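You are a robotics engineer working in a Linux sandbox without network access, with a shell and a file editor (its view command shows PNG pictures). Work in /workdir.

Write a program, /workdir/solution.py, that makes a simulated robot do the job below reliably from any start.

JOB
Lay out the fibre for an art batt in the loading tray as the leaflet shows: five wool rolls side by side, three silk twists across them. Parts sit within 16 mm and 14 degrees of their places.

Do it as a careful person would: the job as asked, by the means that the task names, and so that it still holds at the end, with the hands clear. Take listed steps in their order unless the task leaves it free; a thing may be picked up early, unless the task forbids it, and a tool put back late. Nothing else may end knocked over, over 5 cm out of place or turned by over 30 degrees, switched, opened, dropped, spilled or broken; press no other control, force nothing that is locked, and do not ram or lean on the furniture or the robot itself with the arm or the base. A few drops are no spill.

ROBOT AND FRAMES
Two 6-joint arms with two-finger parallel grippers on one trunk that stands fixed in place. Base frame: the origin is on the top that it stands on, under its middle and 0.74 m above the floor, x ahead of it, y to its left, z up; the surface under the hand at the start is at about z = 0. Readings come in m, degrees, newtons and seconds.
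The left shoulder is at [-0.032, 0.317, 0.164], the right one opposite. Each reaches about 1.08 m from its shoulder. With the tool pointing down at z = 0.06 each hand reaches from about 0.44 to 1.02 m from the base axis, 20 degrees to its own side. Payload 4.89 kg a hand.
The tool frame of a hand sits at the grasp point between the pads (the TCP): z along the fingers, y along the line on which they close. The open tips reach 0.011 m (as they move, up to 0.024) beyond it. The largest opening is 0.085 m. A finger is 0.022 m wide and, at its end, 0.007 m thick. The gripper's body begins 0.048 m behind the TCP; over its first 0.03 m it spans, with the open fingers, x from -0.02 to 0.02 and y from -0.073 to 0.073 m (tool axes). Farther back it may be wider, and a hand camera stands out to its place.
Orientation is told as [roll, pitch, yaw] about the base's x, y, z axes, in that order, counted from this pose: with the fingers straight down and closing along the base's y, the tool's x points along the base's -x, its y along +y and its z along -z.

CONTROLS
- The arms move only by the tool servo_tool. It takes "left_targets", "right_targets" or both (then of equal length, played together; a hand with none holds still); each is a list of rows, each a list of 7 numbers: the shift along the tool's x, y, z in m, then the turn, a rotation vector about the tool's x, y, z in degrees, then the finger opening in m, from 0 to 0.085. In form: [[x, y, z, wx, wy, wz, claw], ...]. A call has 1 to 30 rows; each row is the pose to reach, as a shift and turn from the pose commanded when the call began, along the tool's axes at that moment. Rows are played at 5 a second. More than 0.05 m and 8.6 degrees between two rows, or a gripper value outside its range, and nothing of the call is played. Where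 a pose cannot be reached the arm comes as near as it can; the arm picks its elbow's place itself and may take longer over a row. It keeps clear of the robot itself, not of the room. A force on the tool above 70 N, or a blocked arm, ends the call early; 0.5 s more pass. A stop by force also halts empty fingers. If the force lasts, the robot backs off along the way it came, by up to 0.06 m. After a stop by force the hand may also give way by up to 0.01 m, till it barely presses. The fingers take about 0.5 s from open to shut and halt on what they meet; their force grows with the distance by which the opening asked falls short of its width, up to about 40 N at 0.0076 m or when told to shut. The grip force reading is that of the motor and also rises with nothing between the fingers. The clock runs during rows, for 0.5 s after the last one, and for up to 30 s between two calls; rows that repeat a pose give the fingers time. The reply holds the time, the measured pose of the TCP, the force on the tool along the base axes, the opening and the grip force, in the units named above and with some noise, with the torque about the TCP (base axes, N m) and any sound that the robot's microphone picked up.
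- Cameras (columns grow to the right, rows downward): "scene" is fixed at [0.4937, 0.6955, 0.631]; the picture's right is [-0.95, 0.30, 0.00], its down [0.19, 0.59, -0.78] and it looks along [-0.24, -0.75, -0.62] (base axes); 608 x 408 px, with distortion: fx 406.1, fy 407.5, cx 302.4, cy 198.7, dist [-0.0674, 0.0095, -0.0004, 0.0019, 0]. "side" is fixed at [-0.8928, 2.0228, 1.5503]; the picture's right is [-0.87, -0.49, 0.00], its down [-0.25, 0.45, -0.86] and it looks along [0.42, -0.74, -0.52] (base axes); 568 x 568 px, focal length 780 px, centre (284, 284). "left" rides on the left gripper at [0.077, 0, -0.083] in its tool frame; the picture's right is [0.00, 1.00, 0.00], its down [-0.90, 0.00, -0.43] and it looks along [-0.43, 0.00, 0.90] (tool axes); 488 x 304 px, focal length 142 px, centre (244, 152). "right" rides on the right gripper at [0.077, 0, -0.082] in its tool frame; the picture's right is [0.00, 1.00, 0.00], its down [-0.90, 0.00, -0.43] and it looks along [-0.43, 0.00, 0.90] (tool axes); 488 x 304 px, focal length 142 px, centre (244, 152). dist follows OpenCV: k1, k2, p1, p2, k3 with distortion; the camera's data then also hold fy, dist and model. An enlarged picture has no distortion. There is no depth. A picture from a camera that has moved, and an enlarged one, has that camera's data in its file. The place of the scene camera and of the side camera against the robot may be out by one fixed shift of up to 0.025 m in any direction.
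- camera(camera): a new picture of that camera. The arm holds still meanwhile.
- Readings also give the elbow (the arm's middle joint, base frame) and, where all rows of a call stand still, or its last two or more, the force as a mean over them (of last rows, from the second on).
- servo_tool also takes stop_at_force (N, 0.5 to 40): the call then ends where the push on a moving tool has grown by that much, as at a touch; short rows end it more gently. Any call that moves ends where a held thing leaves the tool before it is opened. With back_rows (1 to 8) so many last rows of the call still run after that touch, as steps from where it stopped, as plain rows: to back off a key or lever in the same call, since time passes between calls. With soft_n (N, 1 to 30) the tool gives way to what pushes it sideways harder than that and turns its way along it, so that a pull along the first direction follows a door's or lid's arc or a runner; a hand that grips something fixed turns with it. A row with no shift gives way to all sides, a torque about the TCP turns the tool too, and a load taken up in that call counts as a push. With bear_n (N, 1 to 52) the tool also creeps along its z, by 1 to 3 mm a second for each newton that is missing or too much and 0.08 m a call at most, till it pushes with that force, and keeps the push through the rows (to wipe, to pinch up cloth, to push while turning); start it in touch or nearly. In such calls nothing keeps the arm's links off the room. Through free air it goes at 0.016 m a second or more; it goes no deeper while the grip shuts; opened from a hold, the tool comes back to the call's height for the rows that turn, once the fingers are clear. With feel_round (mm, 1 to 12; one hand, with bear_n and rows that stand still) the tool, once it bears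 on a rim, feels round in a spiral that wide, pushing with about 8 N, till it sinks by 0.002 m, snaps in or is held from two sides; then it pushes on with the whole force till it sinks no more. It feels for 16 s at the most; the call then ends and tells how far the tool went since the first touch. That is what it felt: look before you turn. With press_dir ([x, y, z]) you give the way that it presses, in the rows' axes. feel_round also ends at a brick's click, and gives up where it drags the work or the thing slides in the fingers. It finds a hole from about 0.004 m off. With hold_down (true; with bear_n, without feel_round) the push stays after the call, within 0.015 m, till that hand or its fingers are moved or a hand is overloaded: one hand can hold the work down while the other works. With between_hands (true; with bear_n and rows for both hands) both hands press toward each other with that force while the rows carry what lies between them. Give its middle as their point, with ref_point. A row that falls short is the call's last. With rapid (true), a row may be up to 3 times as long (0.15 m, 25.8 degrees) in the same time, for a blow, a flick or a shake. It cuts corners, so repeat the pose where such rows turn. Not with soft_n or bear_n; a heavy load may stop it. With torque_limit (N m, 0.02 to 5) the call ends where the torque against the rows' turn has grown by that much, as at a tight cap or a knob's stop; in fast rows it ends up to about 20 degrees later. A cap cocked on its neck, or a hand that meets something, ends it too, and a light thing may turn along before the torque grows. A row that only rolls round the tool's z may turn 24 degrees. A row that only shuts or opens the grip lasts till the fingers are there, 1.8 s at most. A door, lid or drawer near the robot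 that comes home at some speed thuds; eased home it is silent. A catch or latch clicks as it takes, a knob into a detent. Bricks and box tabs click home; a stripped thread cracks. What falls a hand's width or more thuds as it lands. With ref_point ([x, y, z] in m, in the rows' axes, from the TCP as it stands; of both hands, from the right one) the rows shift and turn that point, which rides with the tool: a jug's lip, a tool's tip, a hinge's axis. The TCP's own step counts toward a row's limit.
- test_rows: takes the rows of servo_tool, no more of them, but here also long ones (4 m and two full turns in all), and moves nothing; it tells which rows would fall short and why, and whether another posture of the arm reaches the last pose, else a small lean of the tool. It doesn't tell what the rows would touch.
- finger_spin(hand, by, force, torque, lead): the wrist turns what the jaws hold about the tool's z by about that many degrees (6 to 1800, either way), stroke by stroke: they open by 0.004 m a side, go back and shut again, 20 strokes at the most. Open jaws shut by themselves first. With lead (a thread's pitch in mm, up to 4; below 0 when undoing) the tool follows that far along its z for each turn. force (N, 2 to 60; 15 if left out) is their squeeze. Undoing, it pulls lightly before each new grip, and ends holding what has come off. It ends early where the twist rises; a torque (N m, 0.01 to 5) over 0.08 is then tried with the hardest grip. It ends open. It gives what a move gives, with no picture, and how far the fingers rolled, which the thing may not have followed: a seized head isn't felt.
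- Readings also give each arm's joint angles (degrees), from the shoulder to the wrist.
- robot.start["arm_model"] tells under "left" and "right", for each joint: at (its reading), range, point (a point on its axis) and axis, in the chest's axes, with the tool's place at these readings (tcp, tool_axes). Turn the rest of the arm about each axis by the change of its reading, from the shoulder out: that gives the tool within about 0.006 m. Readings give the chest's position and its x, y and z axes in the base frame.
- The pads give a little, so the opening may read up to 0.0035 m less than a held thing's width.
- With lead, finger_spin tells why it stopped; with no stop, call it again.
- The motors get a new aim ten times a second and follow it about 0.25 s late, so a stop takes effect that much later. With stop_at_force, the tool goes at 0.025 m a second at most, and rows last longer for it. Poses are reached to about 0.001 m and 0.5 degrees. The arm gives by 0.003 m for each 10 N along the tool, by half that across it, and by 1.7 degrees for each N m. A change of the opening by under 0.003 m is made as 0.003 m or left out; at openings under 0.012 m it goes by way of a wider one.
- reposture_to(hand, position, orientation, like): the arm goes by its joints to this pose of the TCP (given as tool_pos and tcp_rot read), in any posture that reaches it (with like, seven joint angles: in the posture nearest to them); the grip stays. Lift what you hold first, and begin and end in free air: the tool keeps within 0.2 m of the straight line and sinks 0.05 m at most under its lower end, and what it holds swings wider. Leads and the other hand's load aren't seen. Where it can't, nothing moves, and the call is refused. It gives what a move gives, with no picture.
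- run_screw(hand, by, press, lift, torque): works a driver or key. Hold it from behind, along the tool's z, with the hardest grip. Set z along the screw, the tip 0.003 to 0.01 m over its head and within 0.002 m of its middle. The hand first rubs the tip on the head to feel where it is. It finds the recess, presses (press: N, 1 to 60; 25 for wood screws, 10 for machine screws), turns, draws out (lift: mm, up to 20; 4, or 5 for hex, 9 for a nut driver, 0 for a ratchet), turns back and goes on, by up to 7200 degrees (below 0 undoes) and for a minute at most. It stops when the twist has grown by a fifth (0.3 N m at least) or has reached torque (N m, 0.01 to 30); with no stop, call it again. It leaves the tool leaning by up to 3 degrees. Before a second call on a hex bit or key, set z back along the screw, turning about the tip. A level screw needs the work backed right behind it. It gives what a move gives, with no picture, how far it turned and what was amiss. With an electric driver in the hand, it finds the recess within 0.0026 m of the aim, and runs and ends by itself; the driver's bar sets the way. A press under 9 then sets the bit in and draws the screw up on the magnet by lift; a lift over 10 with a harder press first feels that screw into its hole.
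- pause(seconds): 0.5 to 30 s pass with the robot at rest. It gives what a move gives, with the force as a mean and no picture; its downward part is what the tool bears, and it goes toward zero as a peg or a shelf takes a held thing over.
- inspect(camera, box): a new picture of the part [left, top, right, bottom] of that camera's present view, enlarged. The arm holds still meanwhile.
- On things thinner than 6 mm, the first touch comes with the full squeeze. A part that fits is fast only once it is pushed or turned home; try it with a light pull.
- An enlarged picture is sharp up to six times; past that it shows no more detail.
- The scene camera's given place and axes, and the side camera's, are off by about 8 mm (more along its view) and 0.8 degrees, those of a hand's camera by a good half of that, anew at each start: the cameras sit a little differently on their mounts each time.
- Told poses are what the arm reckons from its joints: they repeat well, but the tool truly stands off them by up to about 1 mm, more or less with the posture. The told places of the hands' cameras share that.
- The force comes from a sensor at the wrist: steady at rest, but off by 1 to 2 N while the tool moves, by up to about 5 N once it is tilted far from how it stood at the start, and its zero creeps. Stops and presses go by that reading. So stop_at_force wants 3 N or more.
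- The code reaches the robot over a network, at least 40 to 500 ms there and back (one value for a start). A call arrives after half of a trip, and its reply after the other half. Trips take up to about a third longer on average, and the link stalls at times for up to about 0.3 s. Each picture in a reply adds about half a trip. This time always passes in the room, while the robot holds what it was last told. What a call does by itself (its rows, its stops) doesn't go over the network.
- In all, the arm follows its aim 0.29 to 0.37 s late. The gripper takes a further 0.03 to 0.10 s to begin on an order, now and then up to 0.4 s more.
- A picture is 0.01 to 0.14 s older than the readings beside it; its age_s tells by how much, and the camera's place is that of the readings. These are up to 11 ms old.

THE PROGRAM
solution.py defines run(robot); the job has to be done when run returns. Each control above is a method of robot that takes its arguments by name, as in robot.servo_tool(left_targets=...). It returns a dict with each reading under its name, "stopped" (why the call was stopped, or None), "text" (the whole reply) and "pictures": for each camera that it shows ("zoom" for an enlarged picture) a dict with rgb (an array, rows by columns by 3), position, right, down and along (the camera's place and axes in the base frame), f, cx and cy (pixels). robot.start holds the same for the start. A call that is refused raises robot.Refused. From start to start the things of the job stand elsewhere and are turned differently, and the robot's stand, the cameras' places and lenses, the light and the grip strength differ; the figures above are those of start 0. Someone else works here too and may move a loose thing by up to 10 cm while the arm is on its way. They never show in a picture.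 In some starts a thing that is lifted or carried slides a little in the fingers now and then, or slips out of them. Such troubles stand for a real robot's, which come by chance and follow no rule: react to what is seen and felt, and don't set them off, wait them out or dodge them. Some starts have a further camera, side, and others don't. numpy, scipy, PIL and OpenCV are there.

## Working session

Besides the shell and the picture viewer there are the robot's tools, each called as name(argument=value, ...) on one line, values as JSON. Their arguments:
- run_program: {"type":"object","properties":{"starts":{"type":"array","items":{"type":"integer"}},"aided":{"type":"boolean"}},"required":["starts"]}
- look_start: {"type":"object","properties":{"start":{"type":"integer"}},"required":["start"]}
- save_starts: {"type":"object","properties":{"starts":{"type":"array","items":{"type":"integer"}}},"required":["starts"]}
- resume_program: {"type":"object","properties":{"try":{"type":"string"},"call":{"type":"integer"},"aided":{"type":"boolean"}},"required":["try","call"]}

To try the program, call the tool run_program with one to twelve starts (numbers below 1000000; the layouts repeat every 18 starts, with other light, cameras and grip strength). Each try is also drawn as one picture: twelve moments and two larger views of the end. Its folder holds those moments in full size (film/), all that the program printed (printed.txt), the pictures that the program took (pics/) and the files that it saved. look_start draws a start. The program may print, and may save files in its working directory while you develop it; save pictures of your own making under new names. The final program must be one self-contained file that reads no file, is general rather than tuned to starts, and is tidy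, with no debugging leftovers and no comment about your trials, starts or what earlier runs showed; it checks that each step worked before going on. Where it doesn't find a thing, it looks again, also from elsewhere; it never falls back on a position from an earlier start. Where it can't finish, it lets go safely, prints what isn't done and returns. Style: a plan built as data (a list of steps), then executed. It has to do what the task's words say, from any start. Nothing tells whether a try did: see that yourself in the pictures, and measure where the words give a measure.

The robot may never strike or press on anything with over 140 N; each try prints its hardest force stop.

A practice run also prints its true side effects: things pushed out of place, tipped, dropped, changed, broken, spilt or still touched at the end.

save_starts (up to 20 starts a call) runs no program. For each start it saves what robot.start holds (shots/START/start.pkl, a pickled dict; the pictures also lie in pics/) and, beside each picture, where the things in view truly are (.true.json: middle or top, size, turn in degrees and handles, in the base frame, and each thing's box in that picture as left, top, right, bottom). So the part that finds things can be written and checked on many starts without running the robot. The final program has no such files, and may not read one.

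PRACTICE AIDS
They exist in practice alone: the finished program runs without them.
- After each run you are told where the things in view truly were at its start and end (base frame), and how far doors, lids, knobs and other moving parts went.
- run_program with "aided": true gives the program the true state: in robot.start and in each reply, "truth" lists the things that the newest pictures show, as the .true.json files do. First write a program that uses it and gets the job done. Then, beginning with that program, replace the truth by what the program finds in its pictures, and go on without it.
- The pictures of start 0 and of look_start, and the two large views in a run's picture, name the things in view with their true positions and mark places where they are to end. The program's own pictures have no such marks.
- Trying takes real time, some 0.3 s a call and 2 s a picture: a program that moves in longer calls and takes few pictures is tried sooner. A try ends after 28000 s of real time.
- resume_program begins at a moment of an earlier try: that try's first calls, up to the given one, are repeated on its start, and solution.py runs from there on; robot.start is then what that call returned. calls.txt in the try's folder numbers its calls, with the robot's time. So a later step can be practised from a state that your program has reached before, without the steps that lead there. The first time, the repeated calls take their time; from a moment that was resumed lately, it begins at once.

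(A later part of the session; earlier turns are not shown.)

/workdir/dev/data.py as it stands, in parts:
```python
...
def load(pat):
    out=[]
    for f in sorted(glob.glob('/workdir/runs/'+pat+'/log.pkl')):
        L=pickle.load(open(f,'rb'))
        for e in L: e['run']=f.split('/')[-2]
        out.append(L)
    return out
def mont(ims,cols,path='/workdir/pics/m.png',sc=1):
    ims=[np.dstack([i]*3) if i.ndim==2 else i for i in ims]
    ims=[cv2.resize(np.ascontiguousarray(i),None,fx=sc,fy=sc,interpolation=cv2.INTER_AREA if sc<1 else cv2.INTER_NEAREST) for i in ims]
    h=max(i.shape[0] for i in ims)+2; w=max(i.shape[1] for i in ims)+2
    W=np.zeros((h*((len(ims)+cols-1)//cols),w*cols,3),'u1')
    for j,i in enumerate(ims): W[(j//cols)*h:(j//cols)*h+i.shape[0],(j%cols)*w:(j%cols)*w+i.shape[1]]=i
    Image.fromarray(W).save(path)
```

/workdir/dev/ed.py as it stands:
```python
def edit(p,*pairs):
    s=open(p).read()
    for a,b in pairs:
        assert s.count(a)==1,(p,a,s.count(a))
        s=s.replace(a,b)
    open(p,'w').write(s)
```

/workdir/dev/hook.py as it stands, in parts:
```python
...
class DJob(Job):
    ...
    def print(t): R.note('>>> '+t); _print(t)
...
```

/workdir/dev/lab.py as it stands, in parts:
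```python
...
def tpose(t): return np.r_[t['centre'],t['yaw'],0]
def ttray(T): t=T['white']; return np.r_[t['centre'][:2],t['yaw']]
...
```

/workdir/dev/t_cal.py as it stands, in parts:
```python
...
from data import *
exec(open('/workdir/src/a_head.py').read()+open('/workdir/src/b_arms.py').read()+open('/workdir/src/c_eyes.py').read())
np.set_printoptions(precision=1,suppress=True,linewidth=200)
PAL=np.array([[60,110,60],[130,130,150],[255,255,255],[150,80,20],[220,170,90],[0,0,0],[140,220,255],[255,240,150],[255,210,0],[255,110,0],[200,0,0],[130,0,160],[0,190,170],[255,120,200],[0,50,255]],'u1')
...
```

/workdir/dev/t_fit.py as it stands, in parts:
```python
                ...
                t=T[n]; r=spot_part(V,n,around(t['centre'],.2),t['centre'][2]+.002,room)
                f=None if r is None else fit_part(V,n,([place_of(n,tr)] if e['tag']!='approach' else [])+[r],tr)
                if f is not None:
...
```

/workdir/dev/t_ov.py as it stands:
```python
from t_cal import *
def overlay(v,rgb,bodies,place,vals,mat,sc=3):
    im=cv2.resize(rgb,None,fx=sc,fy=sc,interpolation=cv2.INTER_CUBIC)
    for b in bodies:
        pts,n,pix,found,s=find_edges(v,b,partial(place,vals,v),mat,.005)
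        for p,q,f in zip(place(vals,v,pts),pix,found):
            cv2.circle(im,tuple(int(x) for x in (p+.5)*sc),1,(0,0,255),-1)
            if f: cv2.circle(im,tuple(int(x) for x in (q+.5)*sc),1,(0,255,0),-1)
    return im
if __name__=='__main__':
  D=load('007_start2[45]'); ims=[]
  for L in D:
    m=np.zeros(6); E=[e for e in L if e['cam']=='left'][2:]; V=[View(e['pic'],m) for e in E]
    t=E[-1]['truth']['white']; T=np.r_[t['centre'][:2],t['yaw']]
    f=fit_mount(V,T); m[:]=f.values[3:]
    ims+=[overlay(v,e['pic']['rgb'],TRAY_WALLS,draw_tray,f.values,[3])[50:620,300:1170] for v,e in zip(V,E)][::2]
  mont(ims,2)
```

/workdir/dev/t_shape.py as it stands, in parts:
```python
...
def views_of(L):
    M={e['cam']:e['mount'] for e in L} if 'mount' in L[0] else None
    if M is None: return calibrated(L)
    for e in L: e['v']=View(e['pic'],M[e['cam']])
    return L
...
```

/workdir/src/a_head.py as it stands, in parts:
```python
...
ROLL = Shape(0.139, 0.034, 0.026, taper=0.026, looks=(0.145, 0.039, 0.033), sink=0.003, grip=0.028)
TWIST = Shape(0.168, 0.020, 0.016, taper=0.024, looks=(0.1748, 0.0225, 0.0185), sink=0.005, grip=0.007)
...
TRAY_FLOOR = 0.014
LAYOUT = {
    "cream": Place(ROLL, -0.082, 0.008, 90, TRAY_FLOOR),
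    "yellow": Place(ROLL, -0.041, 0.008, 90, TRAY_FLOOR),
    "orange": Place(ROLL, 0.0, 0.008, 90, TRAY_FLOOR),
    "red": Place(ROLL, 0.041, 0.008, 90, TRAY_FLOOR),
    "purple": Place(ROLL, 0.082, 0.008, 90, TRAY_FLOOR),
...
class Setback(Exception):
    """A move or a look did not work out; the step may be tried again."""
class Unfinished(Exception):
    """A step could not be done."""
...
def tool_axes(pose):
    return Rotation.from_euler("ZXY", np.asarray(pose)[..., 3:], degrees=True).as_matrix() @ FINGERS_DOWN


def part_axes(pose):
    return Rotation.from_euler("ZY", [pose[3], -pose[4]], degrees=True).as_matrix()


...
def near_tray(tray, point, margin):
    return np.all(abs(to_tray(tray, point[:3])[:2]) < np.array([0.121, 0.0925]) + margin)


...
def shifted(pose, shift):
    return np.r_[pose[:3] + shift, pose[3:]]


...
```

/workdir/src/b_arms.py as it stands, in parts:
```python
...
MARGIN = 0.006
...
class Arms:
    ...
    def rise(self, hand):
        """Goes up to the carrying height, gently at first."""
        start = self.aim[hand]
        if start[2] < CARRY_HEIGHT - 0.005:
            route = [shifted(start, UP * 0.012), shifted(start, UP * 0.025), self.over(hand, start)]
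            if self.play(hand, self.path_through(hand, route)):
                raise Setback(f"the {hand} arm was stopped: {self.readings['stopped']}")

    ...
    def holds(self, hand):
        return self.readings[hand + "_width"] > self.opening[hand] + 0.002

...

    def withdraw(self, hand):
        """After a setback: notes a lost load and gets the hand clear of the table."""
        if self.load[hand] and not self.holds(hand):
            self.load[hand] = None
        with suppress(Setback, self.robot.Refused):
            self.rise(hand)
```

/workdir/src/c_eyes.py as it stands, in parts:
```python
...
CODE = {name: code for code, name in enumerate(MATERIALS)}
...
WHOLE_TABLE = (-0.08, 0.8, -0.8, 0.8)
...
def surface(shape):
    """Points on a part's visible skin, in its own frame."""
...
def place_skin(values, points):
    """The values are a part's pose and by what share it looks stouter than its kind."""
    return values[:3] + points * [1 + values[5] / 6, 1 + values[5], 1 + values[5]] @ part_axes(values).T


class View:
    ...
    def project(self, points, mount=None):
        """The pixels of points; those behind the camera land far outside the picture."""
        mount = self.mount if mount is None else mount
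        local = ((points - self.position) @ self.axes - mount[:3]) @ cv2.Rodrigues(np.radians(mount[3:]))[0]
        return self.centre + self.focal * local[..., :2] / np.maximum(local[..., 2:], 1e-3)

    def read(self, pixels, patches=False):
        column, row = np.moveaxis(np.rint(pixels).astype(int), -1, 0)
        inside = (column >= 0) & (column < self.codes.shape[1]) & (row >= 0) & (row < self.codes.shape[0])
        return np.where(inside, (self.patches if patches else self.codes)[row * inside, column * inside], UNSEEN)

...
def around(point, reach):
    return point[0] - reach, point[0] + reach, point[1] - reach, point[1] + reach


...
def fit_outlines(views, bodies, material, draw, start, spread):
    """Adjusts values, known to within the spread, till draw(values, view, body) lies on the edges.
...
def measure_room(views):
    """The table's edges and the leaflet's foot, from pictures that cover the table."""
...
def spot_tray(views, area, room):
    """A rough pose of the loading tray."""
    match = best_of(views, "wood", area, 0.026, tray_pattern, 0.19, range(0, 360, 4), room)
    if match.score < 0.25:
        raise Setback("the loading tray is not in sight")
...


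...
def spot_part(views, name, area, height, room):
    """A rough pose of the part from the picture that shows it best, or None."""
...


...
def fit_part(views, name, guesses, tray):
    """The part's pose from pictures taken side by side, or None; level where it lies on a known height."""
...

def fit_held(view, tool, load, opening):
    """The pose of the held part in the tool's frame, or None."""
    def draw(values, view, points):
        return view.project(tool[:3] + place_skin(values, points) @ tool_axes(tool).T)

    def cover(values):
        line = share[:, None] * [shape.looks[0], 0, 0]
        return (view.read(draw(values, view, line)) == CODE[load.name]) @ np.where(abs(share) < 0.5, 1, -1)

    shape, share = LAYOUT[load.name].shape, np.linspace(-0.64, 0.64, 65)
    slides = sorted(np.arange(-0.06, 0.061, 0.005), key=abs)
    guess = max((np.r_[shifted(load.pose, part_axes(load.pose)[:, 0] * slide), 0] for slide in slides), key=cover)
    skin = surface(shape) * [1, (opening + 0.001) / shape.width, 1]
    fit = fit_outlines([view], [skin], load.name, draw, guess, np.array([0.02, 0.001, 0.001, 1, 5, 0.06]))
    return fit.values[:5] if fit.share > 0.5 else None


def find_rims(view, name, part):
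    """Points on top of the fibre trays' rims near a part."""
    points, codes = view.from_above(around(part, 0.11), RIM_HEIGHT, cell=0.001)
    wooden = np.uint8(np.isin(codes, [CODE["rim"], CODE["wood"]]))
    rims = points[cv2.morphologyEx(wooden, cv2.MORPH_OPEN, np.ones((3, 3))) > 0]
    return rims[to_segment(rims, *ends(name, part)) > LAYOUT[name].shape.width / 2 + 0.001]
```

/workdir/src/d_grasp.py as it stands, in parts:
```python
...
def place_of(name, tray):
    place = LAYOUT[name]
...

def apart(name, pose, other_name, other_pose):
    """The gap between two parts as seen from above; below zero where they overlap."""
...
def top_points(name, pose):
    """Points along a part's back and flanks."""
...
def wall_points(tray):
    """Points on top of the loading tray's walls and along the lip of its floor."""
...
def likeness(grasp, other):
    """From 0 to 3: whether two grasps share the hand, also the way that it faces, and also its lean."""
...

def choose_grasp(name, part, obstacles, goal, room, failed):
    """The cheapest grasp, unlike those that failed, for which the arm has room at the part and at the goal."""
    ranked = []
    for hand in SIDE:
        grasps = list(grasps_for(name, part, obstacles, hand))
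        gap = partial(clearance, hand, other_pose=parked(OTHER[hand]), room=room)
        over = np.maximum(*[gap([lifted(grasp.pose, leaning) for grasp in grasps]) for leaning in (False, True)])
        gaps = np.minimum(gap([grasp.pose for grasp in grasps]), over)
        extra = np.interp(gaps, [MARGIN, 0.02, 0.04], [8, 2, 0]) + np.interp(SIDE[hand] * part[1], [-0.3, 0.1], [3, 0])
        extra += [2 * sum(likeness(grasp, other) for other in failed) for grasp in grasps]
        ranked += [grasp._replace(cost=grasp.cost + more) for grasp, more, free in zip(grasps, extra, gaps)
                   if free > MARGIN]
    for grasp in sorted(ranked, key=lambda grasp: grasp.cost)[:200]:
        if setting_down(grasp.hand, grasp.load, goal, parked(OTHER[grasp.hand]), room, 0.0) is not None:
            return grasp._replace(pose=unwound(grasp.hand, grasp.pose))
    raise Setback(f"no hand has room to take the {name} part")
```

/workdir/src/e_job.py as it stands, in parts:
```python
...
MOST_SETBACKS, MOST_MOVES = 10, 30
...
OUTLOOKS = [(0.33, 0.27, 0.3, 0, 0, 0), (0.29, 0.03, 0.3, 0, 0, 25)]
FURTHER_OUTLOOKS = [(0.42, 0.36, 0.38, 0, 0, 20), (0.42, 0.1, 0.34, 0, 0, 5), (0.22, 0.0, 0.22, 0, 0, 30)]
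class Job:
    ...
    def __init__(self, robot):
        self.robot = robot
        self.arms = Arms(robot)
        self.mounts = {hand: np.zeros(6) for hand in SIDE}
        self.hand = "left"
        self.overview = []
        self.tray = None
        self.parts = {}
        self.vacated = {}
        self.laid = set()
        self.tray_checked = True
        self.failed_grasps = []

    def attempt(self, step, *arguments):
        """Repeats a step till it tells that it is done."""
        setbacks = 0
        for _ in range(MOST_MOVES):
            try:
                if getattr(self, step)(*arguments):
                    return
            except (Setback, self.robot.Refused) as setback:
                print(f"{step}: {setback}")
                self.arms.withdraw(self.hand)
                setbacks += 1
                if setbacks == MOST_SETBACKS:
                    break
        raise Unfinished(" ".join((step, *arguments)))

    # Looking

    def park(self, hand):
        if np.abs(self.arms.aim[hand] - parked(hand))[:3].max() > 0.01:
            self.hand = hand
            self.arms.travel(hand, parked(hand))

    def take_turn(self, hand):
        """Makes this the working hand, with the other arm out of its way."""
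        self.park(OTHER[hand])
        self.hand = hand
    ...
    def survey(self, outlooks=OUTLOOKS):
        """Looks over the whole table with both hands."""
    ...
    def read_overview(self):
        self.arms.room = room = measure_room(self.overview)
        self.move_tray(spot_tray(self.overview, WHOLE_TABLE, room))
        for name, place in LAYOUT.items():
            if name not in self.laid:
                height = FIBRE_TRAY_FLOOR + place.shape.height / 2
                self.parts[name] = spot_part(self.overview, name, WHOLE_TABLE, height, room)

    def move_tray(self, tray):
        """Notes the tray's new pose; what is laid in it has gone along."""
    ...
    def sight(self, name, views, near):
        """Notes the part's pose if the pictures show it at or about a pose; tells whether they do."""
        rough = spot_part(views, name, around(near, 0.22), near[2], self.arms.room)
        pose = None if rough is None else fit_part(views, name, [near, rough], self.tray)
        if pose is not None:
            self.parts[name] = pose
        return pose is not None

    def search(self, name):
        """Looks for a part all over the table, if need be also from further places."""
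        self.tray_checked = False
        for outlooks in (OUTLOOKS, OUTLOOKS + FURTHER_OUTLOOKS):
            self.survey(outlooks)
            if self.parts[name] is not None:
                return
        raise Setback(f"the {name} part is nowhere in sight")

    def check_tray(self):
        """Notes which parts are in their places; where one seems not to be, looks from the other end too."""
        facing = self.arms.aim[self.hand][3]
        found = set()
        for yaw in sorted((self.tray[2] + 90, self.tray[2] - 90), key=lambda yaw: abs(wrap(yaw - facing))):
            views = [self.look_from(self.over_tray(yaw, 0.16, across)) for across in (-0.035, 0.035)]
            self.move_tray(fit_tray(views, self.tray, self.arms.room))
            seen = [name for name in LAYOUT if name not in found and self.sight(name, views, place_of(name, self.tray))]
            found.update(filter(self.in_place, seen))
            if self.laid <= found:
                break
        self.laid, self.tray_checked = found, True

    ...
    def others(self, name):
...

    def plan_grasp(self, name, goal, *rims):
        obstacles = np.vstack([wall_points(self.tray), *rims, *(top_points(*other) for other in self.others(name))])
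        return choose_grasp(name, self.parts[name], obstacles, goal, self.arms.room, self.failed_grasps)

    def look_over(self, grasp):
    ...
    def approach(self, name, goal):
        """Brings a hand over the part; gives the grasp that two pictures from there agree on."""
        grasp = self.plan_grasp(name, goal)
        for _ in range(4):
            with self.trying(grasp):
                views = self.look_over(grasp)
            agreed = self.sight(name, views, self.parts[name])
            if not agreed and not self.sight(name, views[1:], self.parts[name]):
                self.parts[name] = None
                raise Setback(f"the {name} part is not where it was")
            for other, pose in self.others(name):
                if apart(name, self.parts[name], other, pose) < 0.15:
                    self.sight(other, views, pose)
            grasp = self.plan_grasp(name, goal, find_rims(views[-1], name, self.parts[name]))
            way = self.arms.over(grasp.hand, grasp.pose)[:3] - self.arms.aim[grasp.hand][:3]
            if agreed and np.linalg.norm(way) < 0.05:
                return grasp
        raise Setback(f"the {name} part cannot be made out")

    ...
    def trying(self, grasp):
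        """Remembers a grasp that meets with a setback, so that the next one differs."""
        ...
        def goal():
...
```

```bash
cd /workdir/dev && cat > t_x.py <<'E'
from lab import *
from t_shape import views_of
exec(open('/workdir/src/d_grasp.py').read())
np.set_printoptions(precision=3,suppress=True)
L=load('013_start43')[0]; views_of(L); ims=[PAL[e['v'].codes] for e in L[:4]]
L=load('013_start47')[0]; views_of(L); ims+=[PAL[e['v'].codes] for e in L[:4]]
room=measure_room([e['v'] for e in L[:4]]); print(room, spot_tray([e['v'] for e in L[:4]],WHOLE_TABLE,room))
mont(ims,4)
L=load('013_start42')[0]; views_of(L); room=measure_room([e['v'] for e in L[:4]])
for i in range(34,42,2):
    e=L[i+1]; h=e['cam']; T=e['truth']; tr=ttray(T); V=[L[i]['v'],e['v']]
    p=fit_part(V,'purple',[tpose(T['purple'])],tr); rims=find_rims(V[1],'purple',p)
    g=choose_grasp('purple',p,np.vstack([rims,wall_points(tr)]),place_of('purple',tr),room,[])
    print(h,e['read'][h+'_tool_pos'],e['read'][h+'_tcp_rot'],p,len(rims),'->',g.hand,g.pose,g.cost)
E
python t_x.py
```

```text
Room(left=np.float64(0.7040000000000013), right=np.float64(-0.5319999999999998), back=np.float64(0.7420000000000008), leaflet_x=np.float64(0.5480000000000006), leaflet_y=np.float64(0.08000000000000074)) [  0.336   0.116 148.   ]
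right [0.2638, 0.3443, 0.1026] [-0.2, 0.0, 86.6] [ 0.263  0.342  0.019 87.188  0.   ] 770 -> left [  0.263   0.328   0.042 -92.812   0.     30.   ] 3.0
left [0.2624, 0.3285, 0.1028] [0.0, 30.2, -92.9] [ 0.264  0.344  0.019 86.603 -0.   ] 649 -> right [ 0.264  0.344  0.039 86.603  0.     0.   ] 3.0
right [0.2645, 0.3435, 0.102] [-0.1, 0.0, 86.4] [ 0.263  0.341  0.019 87.142  0.   ] 768 -> left [  0.263   0.328   0.042 -92.858   0.     30.   ] 3.0
left [0.2627, 0.3281, 0.102] [0.0, 30.1, -92.9] [ 0.264  0.343  0.019 86.706 -0.   ] 636 -> right [ 0.264  0.343  0.039 86.706  0.     0.   ] 3.0
```

View /workdir/pics/m.png

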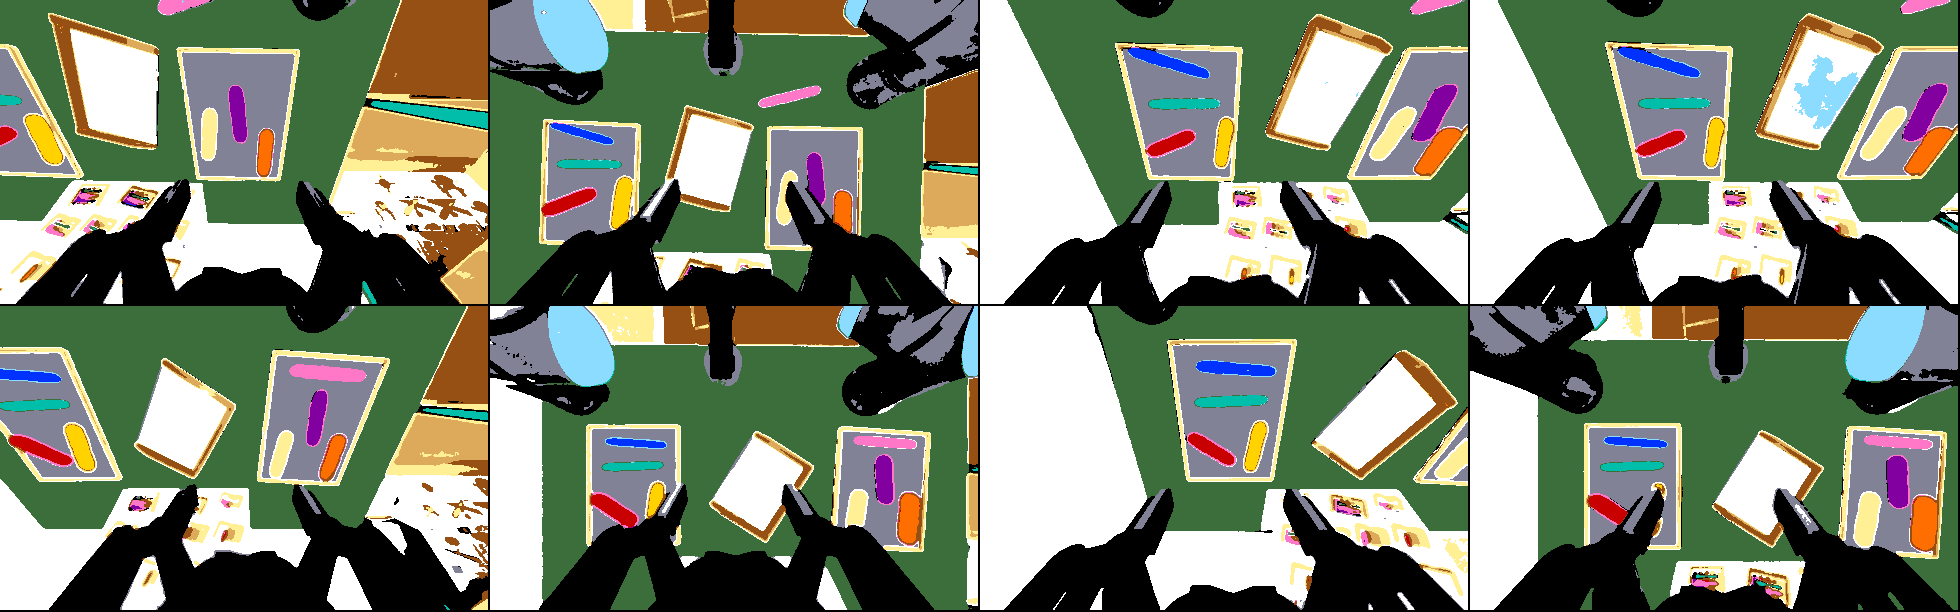

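```bash
cd /workdir && python - <<'E'
import sys; sys.path.insert(0,'dev')
from ed import edit
edit('src/d_grasp.py',
('''def choose_grasp(name, part, obstacles, goal, room, failed):
    """The cheapest grasp, unlike those that failed, for which the arm has room at the part and at the goal."""
''','''def choose_grasp(name, part, obstacles, goal, room, bias):
    """The cheapest grasp, with bias(grasp) added, for which the arm has room at the part and at the goal."""
'''),
('''        extra += [2 * sum(likeness(grasp, other) for other in failed) for grasp in grasps]
        ranked += [grasp._replace(cost=grasp.cost + more) for grasp, more, free in zip(grasps, extra, gaps)
                   if free > MARGIN]
''','''        ranked += [grasp._replace(cost=grasp.cost + more + bias(grasp))
                   for grasp, more, free in zip(grasps, extra, gaps) if free > MARGIN]
'''))
edit('src/e_job.py',
('''    def plan_grasp(self, name, goal, *rims):
        obstacles = np.vstack([wall_points(self.tray), *rims, *(top_points(*other) for other in self.others(name))])
        return choose_grasp(name, self.parts[name], obstacles, goal, self.arms.room, self.failed_grasps)
''','''    def plan_grasp(self, name, goal, rims=(), begun=()):
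        """A grasp that is unlike those that failed and, if little is lost by that, like the one begun."""
        def bias(grasp):
            alike = partial(likeness, grasp)
            return 2 * sum(map(alike, self.failed_grasps)) - 0.4 * sum(map(alike, begun))

        obstacles = np.vstack([wall_points(self.tray), *rims, *(top_points(*other) for other in self.others(name))])
        return choose_grasp(name, self.parts[name], obstacles, goal, self.arms.room, bias)
'''),
('''        for _ in range(4):
            with self.trying''','''        for leeway in (0.05, 0.05, np.inf, np.inf):
            with self.trying'''),
("goal, find_rims(views[-1], name, self.parts[name]))","goal, [find_rims(views[-1], name, self.parts[name])], [grasp])"),
("np.linalg.norm(way) < 0.05:","np.linalg.norm(way) < leeway:"),
('''        with self.trying(grasp):
            arms.opening[self.hand] = grasp.opening
''','''        with self.trying(grasp):
            self.take_turn(grasp.hand)
            arms.opening[self.hand] = grasp.opening
'''),
('''                self.arms.withdraw(self.hand)
                setbacks += 1
                if setbacks == MOST_SETBACKS:
                    break
        raise Unfinished(" ".join((step, *arguments)))
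''','''                setbacks += 1
                self.recover(look_anew=setbacks % 3 == 0)
                if setbacks == MOST_SETBACKS:
                    break
        raise Unfinished(" ".join((step, *arguments)))

    def recover(self, look_anew):
        """Notes a lost load, gets the hand clear of the table, and if asked takes stock of the table."""
        if not self.arms.holds(self.hand):
            self.arms.load[self.hand] = None
        with suppress(Setback, self.robot.Refused):
            self.arms.rise(self.hand)
            if look_anew and not self.arms.load[self.hand]:
                self.survey(OUTLOOKS + FURTHER_OUTLOOKS)
'''),
('''        self.move_tray(spot_tray(self.overview, WHOLE_TABLE, room))
''','''        self.move_tray(spot_tray(self.overview, WHOLE_TABLE, room))
        self.tray_checked = False
'''),
('''        self.tray_checked = False
        for outlooks in''','''        for outlooks in'''),
("        self.tray_checked = True\n        self.failed","        self.tray_checked = False\n        self.failed"))
edit('src/b_arms.py',
('''
    def withdraw(self, hand):
        """After a setback: notes a lost load and gets the hand clear of the table."""
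        if self.load[hand] and not self.holds(hand):
            self.load[hand] = None
        with suppress(Setback, self.robot.Refused):
            self.rise(hand)
''',''))
E
cat > dev/summ.py <<'E'
from lab import *
import re,os
for pat in sys.argv[1:]:
  for d in sorted(glob.glob('/workdir/runs/'+pat)):
    if not os.path.exists(d+'/log.pkl'): continue
    N=open(d+'/notes.txt').read().split('\n'); L=pickle.load(open(d+'/log.pkl','rb'))
    sh=[float(m.group(1)) for l in N for m in [re.search(r'descend short (\S+)',l)] if m]
    G=[l for l in N if '] grasp' in l]
    print(d[-11:],'pick short',np.round(sh[0::2]).astype(int),'put',np.round(sh[1::2]).astype(int),'cost',[round(float(re.search(r' c(\S+)',l.split(' at ')[1]).group(1))) for l in G],'lean',[int(re.search(r'pitch(\S+)',l).group(1)) for l in G if abs(int(re.search(r'pitch(\S+)',l).group(1)))>0])
    for l in N:
        if ('>>>' in l and 'All eight' not in l) or 'NOFIT' in l or '!' in l or 'left the tool' in l and 'row 2 ' not in l or 'test' in l: print('    ',l[:150])
    last={}; ld=None
    for i,e in enumerate(L):
        for k in e['fresh']:
            t=e['truth'][k]
            if 'centre' not in t: continue
            c=np.array(t['centre'])
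            if k in last and np.linalg.norm(c-last[k])>.012 and not(e['load'] and e['load'][0]==k) and not (i and L[i-1]['load'] and L[i-1]['load'][0]==k): print('     MOVED',k,i,e['tag'],last[k]*1e3,c*1e3)
            last[k]=c
    C=[l for l in N if '  check' in l]
    if C: print('    ',C[-1].split('check')[1])
E
cd dev; python summ.py '013_*'
```

```text
013_start42 pick short [0 0 0 0 0 0 0 0] put [5 8 6 8 8 0 3 0] cost [0, 0, 0, 0, 3, 3, 2, 3] lean [30, 20, 30]
     [194 p42 t246] >>> lay: the purple part cannot be made out
     [226 p50 t295] >>> lay: the purple part cannot be made out
     [258 p58 t342] >>> lay: the purple part cannot be made out
     [290 p66 t389] >>> lay: the purple part cannot be made out
     [322 p74 t436] >>> lay: the purple part cannot be made out
     [354 p82 t483] >>> lay: the purple part cannot be made out
     [386 p90 t530] >>> lay: the purple part cannot be made out
     [418 p98 t577] >>> lay: the purple part cannot be made out
     [450 p106 t623] >>> lay: the purple part cannot be made out
      cr(-4 1 0|-1) ye(-4 0 0|1) or(-3 2 0|-1) re(-5 0 0|2) pu(-0 1 0|1) te(-3 1 -0|0) pi(2 1 0|-0) bl(-2 -1 -0|0)
013_start43 pick short [] put [] cost [] lean []
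     [13 p3 t13] >>> survey: a picture shows nothing of the table
     [16 p4 t15] >>> survey: a picture shows nothing of the table
     [19 p5 t16] >>> survey: a picture shows nothing of the table
     [22 p6 t18] >>> survey: a picture shows nothing of the table
     [25 p7 t20] >>> survey: a picture shows nothing of the table
     [28 p8 t21] >>> survey: a picture shows nothing of the table
     [31 p9 t23] >>> survey: a picture shows nothing of the table
     [34 p10 t24] >>> survey: a picture shows nothing of the table
     [37 p11 t26] >>> survey: a picture shows nothing of the table
     [40 p12 t27] >>> survey: a picture shows nothing of the table
     [42 p12 t30] >>> Stopped at 'survey'. Not in place: cream, yellow, orange, red, purple, teal, pink, blue.
013_start44 pick short [0 0 0 0 0 0 0 0] put [ 5  7  9  8  8  2  2 -1] cost [0, 0, 0, 0, 0, 2, 3, 3] lean [10, 30, 30]
      cr(-4 -2 0|1) ye(-3 0 0|-0) or(-2 0 0|0) re(-6 1 0|1) pu(-0 -0 0|-0) te(-3 1 -0|0) pi(-1 0 -0|0) bl(3 1 -0|1)
013_start45 pick short [0 0 0 0 0 0 0 0 0] put [5 8 8 6 0 6 1 1 0] cost [0, 0, 0, 0, 5, 1, 1, 0, 3] lean [40, 10, 10, 30]
      cr(-2 -1 -0|0) ye(-2 -1 -0|0) or(-4 -2 -0|0) re(-1 -1 -0|-0) pu(0 -1 -0|1) te(1 2 -0|-0) pi(1 1 -0|0) bl(-0 -1 -0|-0)
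013_start46 pick short [0 0 0 0 0 0 0 0] put [5 9 6 7 7 1 0 0] cost [0, 0, 0, 0, 0, 3, 4, 3] lean [30, 30]
      cr(-1 1 0|-0) ye(-5 0 -0|0) or(-3 1 0|0) re(-7 -0 0|1) pu(0 1 -0|-0) te(2 1 -0|-0) pi(7 1 -0|1) bl(1 2 -0|0)
013_start47 pick short [] put [] cost [] lean []
     [16 p4 t15] >>> calibrate: the right hand has no room to look
     [16 p4 t15] >>> calibrate: the right hand has no room to look
     [16 p4 t15] >>> calibrate: the right hand has no room to look
     [16 p4 t15] >>> calibrate: the right hand has no room to look
     [16 p4 t15] >>> calibrate: the right hand has no room to look
     [16 p4 t15] >>> calibrate: the right hand has no room to look
     [16 p4 t15] >>> calibrate: the right hand has no room to look
     [16 p4 t15] >>> calibrate: the right hand has no room to look
     [16 p4 t15] >>> calibrate: the right hand has no room to look
     [16 p4 t15] >>> calibrate: the right hand has no room to look
     [18 p4 t22] >>> Stopped at 'calibrate right'. Not in place: cream, yellow, orange, red, purple, teal, pink, blue.
013_start48 pick short [0 0 0 0 0 0 0 0] put [6 6 8 7 7 2 0 1] cost [0, 0, 0, 0, 1, 1, 5, 3] lean [10, 10, 40, 30]
      cr(-5 -0 -0|0) ye(-3 -0 -0|0) or(-4 -0 -0|-0) re(-7 -0 0|1) pu(-0 0 0|0) te(-3 0 -0|1) pi(-1 -0 -0|0) bl(-5 1 -0|0)
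013_start49 pick short [0 0 0 0 1 0 0 0] put [5 8 8 7 7 1 0 0] cost [0, 0, 0, 0, 1, 0, 7, 12] lean [10, 40, 40]
      cr(-3 0 -0|-1) ye(-4 2 -0|-0) or(-4 2 -0|2) re(-5 3 -0|0) pu(-1 1 -0|0) te(0 2 -0|-0) pi(-2 2 -0|1) bl(-1 1 -0|-1)
013_start50 pick short [ 0  0  0  0 -1  0  0  0] put [5 7 9 8 8 1 1 1] cost [0, 0, 0, 0, 0, 3, 3, 6] lean [30, 40]
      cr(-4 -0 -0|-0) ye(-3 -0 0|-0) or(-4 -1 -0|-0) re(-5 -1 -0|-0) pu(-1 -1 -0|1) te(0 0 0|-0) pi(-3 -1 -0|-0) bl(-1 -0 -0|-0)
013_start51 pick short [0 0 0 0 0 0 0 0] put [5 2 8 7 7 1 0 0] cost [0, 1, 0, 0, 1, 0, 4, 5] lean [10, 40, 40]
      cr(-4 1 6|2) ye(-4 -1 0|-0) or(-5 -0 0|2) re(-7 -1 0|1) pu(1 0 0|-1) te(2 0 -0|-0) pi(1 1 -0|-1) bl(1 -0 -0|-0)
013_start52 pick short [0 0 0 0 1 0 0 0] put [5 5 8 7 8 0 1 0] cost [0, 0, 0, 0, 0, 3, 4, 6] lean [30, 40]
     MOVED brown 22 approach [ 369.  520. -177.] [ 365.  485. -183.]
     MOVED brown 23 approach [ 365.  485. -183.] [ 369.  520. -177.]
      cr(-6 -0 -0|0) ye(-2 -1 -0|-0) or(-3 -1 0|-1) re(-7 -2 -0|2) pu(1 -0 -0|0) te(1 2 -0|-1) pi(8 1 -0|-1) bl(-1 1 -0|1)
013_start53 pick short [0 0 0 0 0 0 0 0] put [5 7 7 7 6 1 0 0] cost [0, 0, 0, 0, 1, 3, 9, 4] lean [10, 40, 40]
      cr(-4 0 0|-0) ye(-3 -0 0|-0) or(-4 0 0|-2) re(-7 0 0|0) pu(0 0 0|0) te(-0 2 -0|-1) pi(-6 -0 -0|1) bl(-1 1 -0|-0)
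```

```bash
cd /workdir && sed -n '26,50p' runs/013_start45/notes.txt | cut -c1-170; cd dev; python summ.py '010_*' '009_*' | grep -i "moved\|start"  | cut -c1-120
```

```text
[156 p32 t194] stop stopped in row 12 (right hand): the force on the tool changed by as much as was asked; the commanded pose now lies on the row's li
[156 p32 t194]   descend short 6.5
[164 p34 t200]   check cr(-2 -1 0|-0) ye(-4 -1 -0|-0) or(-5 -1 -0|0) re(0 -0 -0|0)
[182 p38 t222] grasp pink left at [0.212 0.337 0.014] c4.6 yaw-88 roll0 pitch40 off0 gaps[25 18] err(-2.1 0.1 -0.0|0.7 sl-0.0/0)
[188 p38 t230]   descend short 0.2
[191 p39 t234]   held pink w0.0125 [-0.9 -0.2 27.9 -0.  38.8]  err(-1.0 -0.3 -0.1|0.7 sl-1.1/0)
[194 p40 t238]   held pink w0.0125 [-0.9 -0.2 34.   0.2 39.2]  err(-4.7 -0.5 -5.4|0.0 sl0.4/1)
[198 p40 t244]   descend short 0.0
[206 p42 t251]   check cr(-3 -1 0|-0) ye(-4 -1 -0|-1) or(-5 -2 -0|0) re(-0 -1 -0|-1)
[212 p44 t256] grasp purple left at [0.316 0.34  0.019] c1.0 yaw8 roll0 pitch10 off0 gaps[43 43] err(-0.8 0.1 -0.0|0.2 sl-0.0/0)
[218 p44 t264]   descend short 0.2
[221 p45 t267]   held purple w0.0341 [ 0.5 -0.  22.2  0.2  9.9]  err(-0.5 -0.6 0.0|0.3 sl0.0/0)
[224 p46 t270]   held purple w0.0341 [-0.  -0.4 22.3  0.3 10.4]  err(0.2 -0.3 -0.3|-0.3 sl0.3/0)
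[228 p46 t276] stop stopped in row 11 (left hand): the force on the tool changed by as much as was asked; the commanded pose now lies on the row's lin
[228 p46 t276]   descend short 6.5
[236 p48 t282]   check cr(-3 -1 0|-0) ye(-4 -1 0|-1) or(-5 -2 -0|-0) re(-1 -1 -0|-1) pu(0 -2 -0|0)
[244 p50 t292] grasp teal right at [ 0.271 -0.29   0.014] c1.1 yaw78 roll0 pitch10 off0 gaps[43 49] err(1.9 -0.8 -0.0|0.0 sl0.0/0)
[250 p50 t299]   descend short 0.2
[253 p51 t303]   held teal w0.0125 [-0.8  0.5 21.3  0.3 10.6]  err(1.6 0.0 -0.3|-0.1 sl0.5/0)
[256 p52 t307]   held teal w0.0125 [-1.4  0.2 21.5  0.1 10.9]  err(1.3 0.3 0.3|0.0 sl0.5/1)
[260 p52 t312]   descend short 0.9
[268 p54 t320]   check cr(-1 -1 0|0) ye(-2 -1 0|0) or(-4 -2 -0|1) re(-2 -1 -0|-2) pu(1 -1 -0|0) te(1 2 -0|-1)
[276 p56 t330] grasp pink left at [0.43  0.269 0.014] c0.0 yaw-4 roll0 pitch-0 off0 gaps[49 39] err(1.0 -0.0 -0.0|0.3 sl-0.0/0)
[282 p56 t338]   descend short -0.1
[285 p57 t341]   held pink w0.0125 [ 1.7 -0.  19.  -0.1  0.3]  err(0.0 -0.1 0.0|0.2 sl0.1/1)
010_start36 pick short [1 0 0 0 1 0 0 0] put [5 5 8 8 9 1 1 1] cost [0, 0, 0, 0, 0, 3, 2, 4] lean [-10]
010_start37 pick short [0 0 0 0 0 0 0 4 2 2 0 0 0] put [5 8 6 8 6 1 4 2 2 0 0 0] cost [0, 0, 0, 0, 0, 3, 2, 19, 8, 7, 7,
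     MOVED blue 54 approach [ 175. -345.    8.] [ 163. -343.    8.]
010_start38 pick short [ 0  5 10  7  7  9  0  0  0  0  2  0 -1  0  0  0] put [0 0 0 0 0 1 0 0 2 0 0 0 0 0 0 0] cost [0, 
     MOVED brown 69 approach [ 544.  520. -177.] [ 457.  520. -177.]
     MOVED brown 71 approach [ 457.  520. -177.] [ 544.  520. -177.]
     MOVED brown 73 approach [ 544.  520. -177.] [ 457.  520. -177.]
     MOVED pink 81 check_tray [316.  51.  48.] [308.  -6. 139.]
     MOVED pink 82 check_tray [308.  -6. 139.] [367.  32. 139.]
     MOVED pink 83 approach [367.  32. 139.] [366.  33.  64.]
010_start39 pick short [-1  0  0  0  0  0  0  0] put [ 4  6  7  8 10  0  0  0] cost [0, 0, 0, 0, 0, 3, 4, 4] lean [-20]
010_start40 pick short [0 0 0 0 1 2 0 3] put [ 6  9  4  9 10  0  1 -1] cost [0, 0, 0, 0, 0, 3, 1, 9] lean [-10, 40]
010_start41 pick short [ 0  1  0 -1  0  0  0  0] put [6 6 8 8 8 1 0 0] cost [0, 0, 0, 0, 0, 3, 3, 7] lean [30, 40]
009_start36 pick short [ 0  0 -1 -1  0  0  0  0  0  0  0  0  0  0  0  0  1  0  0  0  0  0] put [3 4 5 5 6 0 0 0 1 0 0 0 
009_start37 pick short [0 0 0 0 0 0 0 0 0 1] put [4 6 3 4 6 0 0 0 0 0] cost [0, 0, 0, 0, 0, 3, 3, 3, 3, 3, 3, 3, 3, 3, 3
009_start38 pick short [0 0 0 0 0 0 0 0 0 0] put [4 4 3 3 3 0 0 0 0 0] cost [0, 0, 0, 0, 1, 2, 2, 2, 2, 2, 2, 2, 2, 2, 2
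009_start39 pick short [-1  0  0  0  0  0  0  0  1  0  0  0  0] put [3 4 3 2 6 0 0 0 1 0 0 0 0] cost [0, 0, 0, 0, 0, 3, 
     MOVED teal 72 approach [393. 174.  14.] [389. 202.  14.]
```

```bash
cd /workdir/dev && cat > t_x.py <<'E'
from lab import *
from t_shape import views_of
exec(open('/workdir/src/d_grasp.py').read())
np.set_printoptions(precision=3,suppress=True)
L=load('013_start45')[0]; views_of(L); room=measure_room([e['v'] for e in L[:4]])
for n in ('pink','purple'):
  p=spot_part([e['v'] for e in L[:4]],n,WHOLE_TABLE,.006+LAYOUT[n].shape.height/2,room); print('survey',n,p)
  for i in range(10,38):
    if L[i]['tag']==L[i+1]['tag'] and L[i]['tag'] in('approach','check_tray') and i%2==0:
        T=L[i+1]['truth']; tr=ttray(T); V=[L[i]['v'],L[i+1]['v']]
        near=p if L[i]['tag']=='approach' else place_of(n,tr)
        r=spot_part(V,n,around(near,.22),near[2],room)
        f=None if r is None else fit_part(V,n,[near,r],tr)
        if r is not None: print(i,L[i]['tag'],L[i]['cam'],'rough',r,'fit',f)
        if f is not None: p=f
mont([L[i]['pic']['rgb'] for i in (10,11,22,23,34,35)],3)
E
python t_x.py
```

```text
survey pink [ 0.212  0.336  0.014 90.     0.   ]
16 approach right rough [ 0.22   0.312  0.014 96.     0.   ] fit [ 0.222  0.331  0.014 88.598 -0.   ]
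20 check_tray right rough [ 0.249  0.235  0.048 96.     0.   ] fit [ 0.254  0.275  0.055 96.578 -6.598]
32 check_tray right rough [ 0.249  0.227  0.048 96.     0.   ] fit [ 0.257  0.272  0.06  98.504 -8.936]
34 approach left rough [ 0.209  0.308  0.06  96.     0.   ] fit [ 0.213  0.334  0.014 91.422 -0.   ]
36 approach left rough [ 0.213  0.338  0.014 90.     0.   ] fit [ 0.212  0.337  0.014 91.671 -0.   ]
survey purple [0.316 0.336 0.019 6.    0.   ]
10 approach left rough [0.324 0.34  0.019 6.    0.   ] fit [ 0.317  0.339  0.019  8.303 -0.   ]
14 check_tray left rough [0.317 0.325 0.027 6.    0.   ] fit [ 0.317  0.335  0.019  8.238 -0.   ]
16 approach right rough [  0.273   0.323   0.019 126.      0.   ] fit [  0.292   0.304   0.026 122.504 -14.279]
20 check_tray right rough [0.325 0.325 0.027 6.    0.   ] fit [0.322 0.335 0.019 7.968 0.   ]
22 approach left rough [0.326 0.339 0.019 6.    0.   ] fit [0.317 0.341 0.019 8.309 0.   ]
26 check_tray left rough [0.321 0.325 0.027 6.    0.   ] fit [ 0.317  0.335  0.019  7.697 -0.   ]
32 check_tray right rough [0.325 0.325 0.027 6.    0.   ] fit [0.321 0.335 0.019 7.803 0.   ]
34 approach left rough [ 0.317  0.339  0.019 12.     0.   ] fit [ 0.316  0.337  0.019  8.509 -0.   ]
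36 approach left rough [0.324 0.341 0.019 6.    0.   ] fit [ 0.316  0.34   0.019  8.414 -0.   ]
```

```bash
cd /workdir && python - <<'E'
import sys,re; sys.path.insert(0,'dev')
from ed import edit
s=open('src/c_eyes.py').read()
a=s.index('def fit_held'); b=s.index('def find_rims')
s=s[:a]+'''def fit_held(view, tool, load, opening):
    """The pose of the held part in the tool's frame, or None; it may have slid or tipped in the fingers."""
    def pose_of(values):
        """The values begin with the middle's distance from the pads and the y and z of the axis there."""
        return shifted(np.r_[0, values[1:]], part_axes(values)[:, 0] * values[0])

    def draw(values, view, points):
        return view.project(tool[:3] + place_skin(pose_of(values), points) @ tool_axes(tool).T)

    def cover(values):
        line = share[:, None] * [shape.looks[0], 0, 0]
        return (view.read(draw(values, view, line)) == CODE[load.name]) @ np.where(abs(share) < 0.5, 1, -1)

    shape, share = LAYOUT[load.name].shape, np.linspace(-0.64, 0.64, 65)
    axis = part_axes(load.pose)[:, 0]
    offset = load.pose[0] / axis[0]
    at_pads = shifted(load.pose, -offset * axis)
    slides = sorted(np.arange(-0.06, 0.061, 0.005), key=abs)
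    guess = max((np.r_[offset + slide, at_pads[1:], 0] for slide in slides), key=cover)
    skin = surface(shape) * [1, (opening + 0.001) / shape.width, 1]
    fit = fit_outlines([view], [skin], load.name, draw, guess, np.array([0.02, 0.001, 0.001, 1, 5, 0.06]))
    return pose_of(fit.values)[:5] if fit.share > 0.5 else None


'''+s[b:]
open('src/c_eyes.py','w').write(s)
edit('src/e_job.py',
('''        """Notes the part's pose if the pictures show it at or about a pose; tells whether they do."""
        rough = spot_part(views, name, around(near, 0.22), near[2], self.arms.room)
        pose = None if rough is None else fit_part(views, name, [near, rough], self.tray)
        if pose is not None:
            self.parts[name] = pose
        return pose is not None
''','''        """The part's pose if the pictures show it about that point, or None."""
        rough = spot_part(views, name, around(near, 0.22), near[2], self.arms.room)
        if rough is None:
            return None
        return fit_part(views, name, [pose for pose in (self.parts[name], rough) if pose is not None], self.tray)

    def sight_all(self, names, views, near, matters):
        """Notes the poses of those parts that are seen where matters(name, pose) holds, and names them."""
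        poses = {name: self.sight(name, views, near) for name in names}
        poses = {name: pose for name, pose in poses.items() if pose is not None and matters(name, pose)}
        self.parts.update(poses)
        return list(poses)
'''),
('''            seen = [name for name in LAYOUT if name not in found and self.sight(name, views, place_of(name, self.tray))]
''','''            seen = self.sight_all(set(LAYOUT) - found, views, np.r_[self.tray[:2], TRAY_FLOOR + 0.02],
                                  lambda _, pose: near_tray(self.tray, pose, 0.05))
'''),
('''            agreed = self.sight(name, views, self.parts[name])
            if not agreed and not self.sight(name, views[1:], self.parts[name]):
                self.parts[name] = None
                raise Setback(f"the {name} part is not where it was")
            for other, pose in self.others(name):
                if apart(name, self.parts[name], other, pose) < 0.15:
                    self.sight(other, views, pose)
            grasp = self.plan_grasp(name, goal, [find_rims(views[-1], name, self.parts[name])], [grasp])
''','''            agreed = self.sight(name, views, self.parts[name])
            part = self.parts[name] = self.sight(name, views[1:], self.parts[name]) if agreed is None else agreed
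            if part is None:
                raise Setback(f"the {name} part is not where it was")
            self.sight_all(set(LAYOUT) - {name}, views, part, lambda *other: apart(name, part, *other) < 0.04)
            grasp = self.plan_grasp(name, goal, [find_rims(views[-1], name, part)], [grasp])
'''),
("if agreed and np.linalg","if agreed is not None and np.linalg"))
E
cd dev; sed -i "s/fit_part(V,n,(\[place_of(n,tr)\] if e\['tag'\]!='approach' else \[\])+\[r\],tr)/fit_part(V,n,([place_of(n,tr)] if e['tag']!='approach' else [])+[r],tr)/" t_fit.py; python t_fit.py '013_start4[4-9]' '013_start5*' 2>&1 | grep -v "^('app\|^('che"
```

```text
('rt49', 37) held roll [ 1.4 -0.7  5.  -0.4 -1.6]
('rt51', 58, 'cream') che roll [-0.7 -2.9  5.9  1.1  1.3]
('rt52', 48) held twist [  8.   -0.9   1.5   0.5 -10.5]
('rt52', 49) held twist [  9.6  -1.3   3.8   0.2 -11.1]
app roll 45 none 0 mean [ 0.3  0.2 -0.1  0.  -0.1] sd [1.1 0.8 0.2 0.4 0.3] max [3.5 2.  1.  1.4 1. ]
app twist 29 none 0 mean [-0.  -0.2 -0.   0.2  0. ] sd [1.2 0.9 0.  0.3 0. ] max [2.2 2.1 0.  0.9 0. ]
che roll 319 none 0 mean [ 0.3  0.1  0.  -0.   0. ] sd [0.9 1.2 0.4 0.6 0.1] max [2.6 3.7 5.9 2.6 1.8]
che twist 81 none 0 mean [ 0.  -0.2 -0.   0.1  0. ] sd [0.8 0.8 0.  0.5 0. ] max [2.4 2.  0.  1.1 0. ]
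held roll 90 none 0 mean [ 0.1 -0.1  0.1 -0.  -0.2] sd [1.  0.7 0.8 0.5 0.9] max [2.4 2.  5.  2.3 2.3]
held twist 56 none 0 mean [ 0.5 -0.3  0.1  0.  -0.2] sd [2.4 0.7 1.  0.3 2.4] max [ 9.6  2.1  3.8  0.8 11.1]
puttray 72 none 0 mean [-0.5 -0.   0.  -0.2  0. ] sd [0.8 0.8 0.  0.3 0. ] max [2.5 2.3 0.  0.9 0. ]
tray 82 none 0 mean [-0.5 -0.2  0.  -0.2  0. ] sd [0.8 0.6 0.  0.2 0. ] max [1.9 1.7 0.  0.6 0. ]
put share [38.9 66.2 79.4 84.9]
mount share [77.5 77.5 84.3 88.7]
```

```bash
cd /workdir/dev && grep "pink" ../runs/013_start52/notes.txt | cut -c1-150| head -4; grep "cream" ../runs/013_start51/notes.txt | head -3| cut -c1-150; cat > t_x.py <<'E'
from t_shape import *
np.set_printoptions(precision=3,suppress=True)
L=load('013_start52')[0]; views_of(L); ims=[]
for i in (48,49):
    e=L[i]; ims+=[overlay(e['v'],e['pic']['rgb'],[surface(TWIST)*[1,.67,1]],draw_part,np.r_[tpose(e['truth']['pink']),0],'pink',2)[:,250:730],cv2.resize(PAL[e['v'].patches],None,fx=2,fy=2,interpolation=0)[:,250:730]]
L=load('013_start51')[0]; views_of(L)
for i in (58,59):
    e=L[i]; ims+=[overlay(e['v'],e['pic']['rgb'],[surface(ROLL)],draw_part,np.r_[tpose(e['truth']['cream']),0],'cream',2)[:,250:730],cv2.resize(PAL[e['v'].patches],None,fx=2,fy=2,interpolation=0)[:,250:730]]
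mont(ims,4)
E
python t_x.py
```

```text
[230 p48 t252] grasp pink left at [0.054 0.273 0.008] c3.6 yaw-119 roll0 pitch30 off0 gaps[49 49] err(-1.4 -0.6 -0.0|0.5 sl0.0/0)
[239 p49 t262]   held pink w0.0120 [-8.2 -0.6 22.9  0.2 31. ]  err(6.9 -0.8 -0.5|0.5 sl1.0/11)
[242 p50 t266]   held pink w0.0120 [-10.4  -1.5  23.   -0.   29.7]  err(8.5 -1.2 0.8|0.2 sl-1.0/12)
[42 p12 t66] grasp cream left at [0.474 0.341 0.019] c0.2 yaw73 roll0 pitch-0 off0 gaps[43 43] err(0.4 -0.4 -0.0|-0.7 sl0.0/0)
[51 p13 t78]   held cream w0.0339 [ 0.3 -1.  19.8 -0.   0.7]  err(0.0 -1.0 0.2|-0.7 sl1.1/0)
[54 p14 t83]   held cream w0.0339 [ 0.1 -1.1 19.8  0.1  1.6]  err(1.0 -0.6 0.5|-0.4 sl0.9/1)
```

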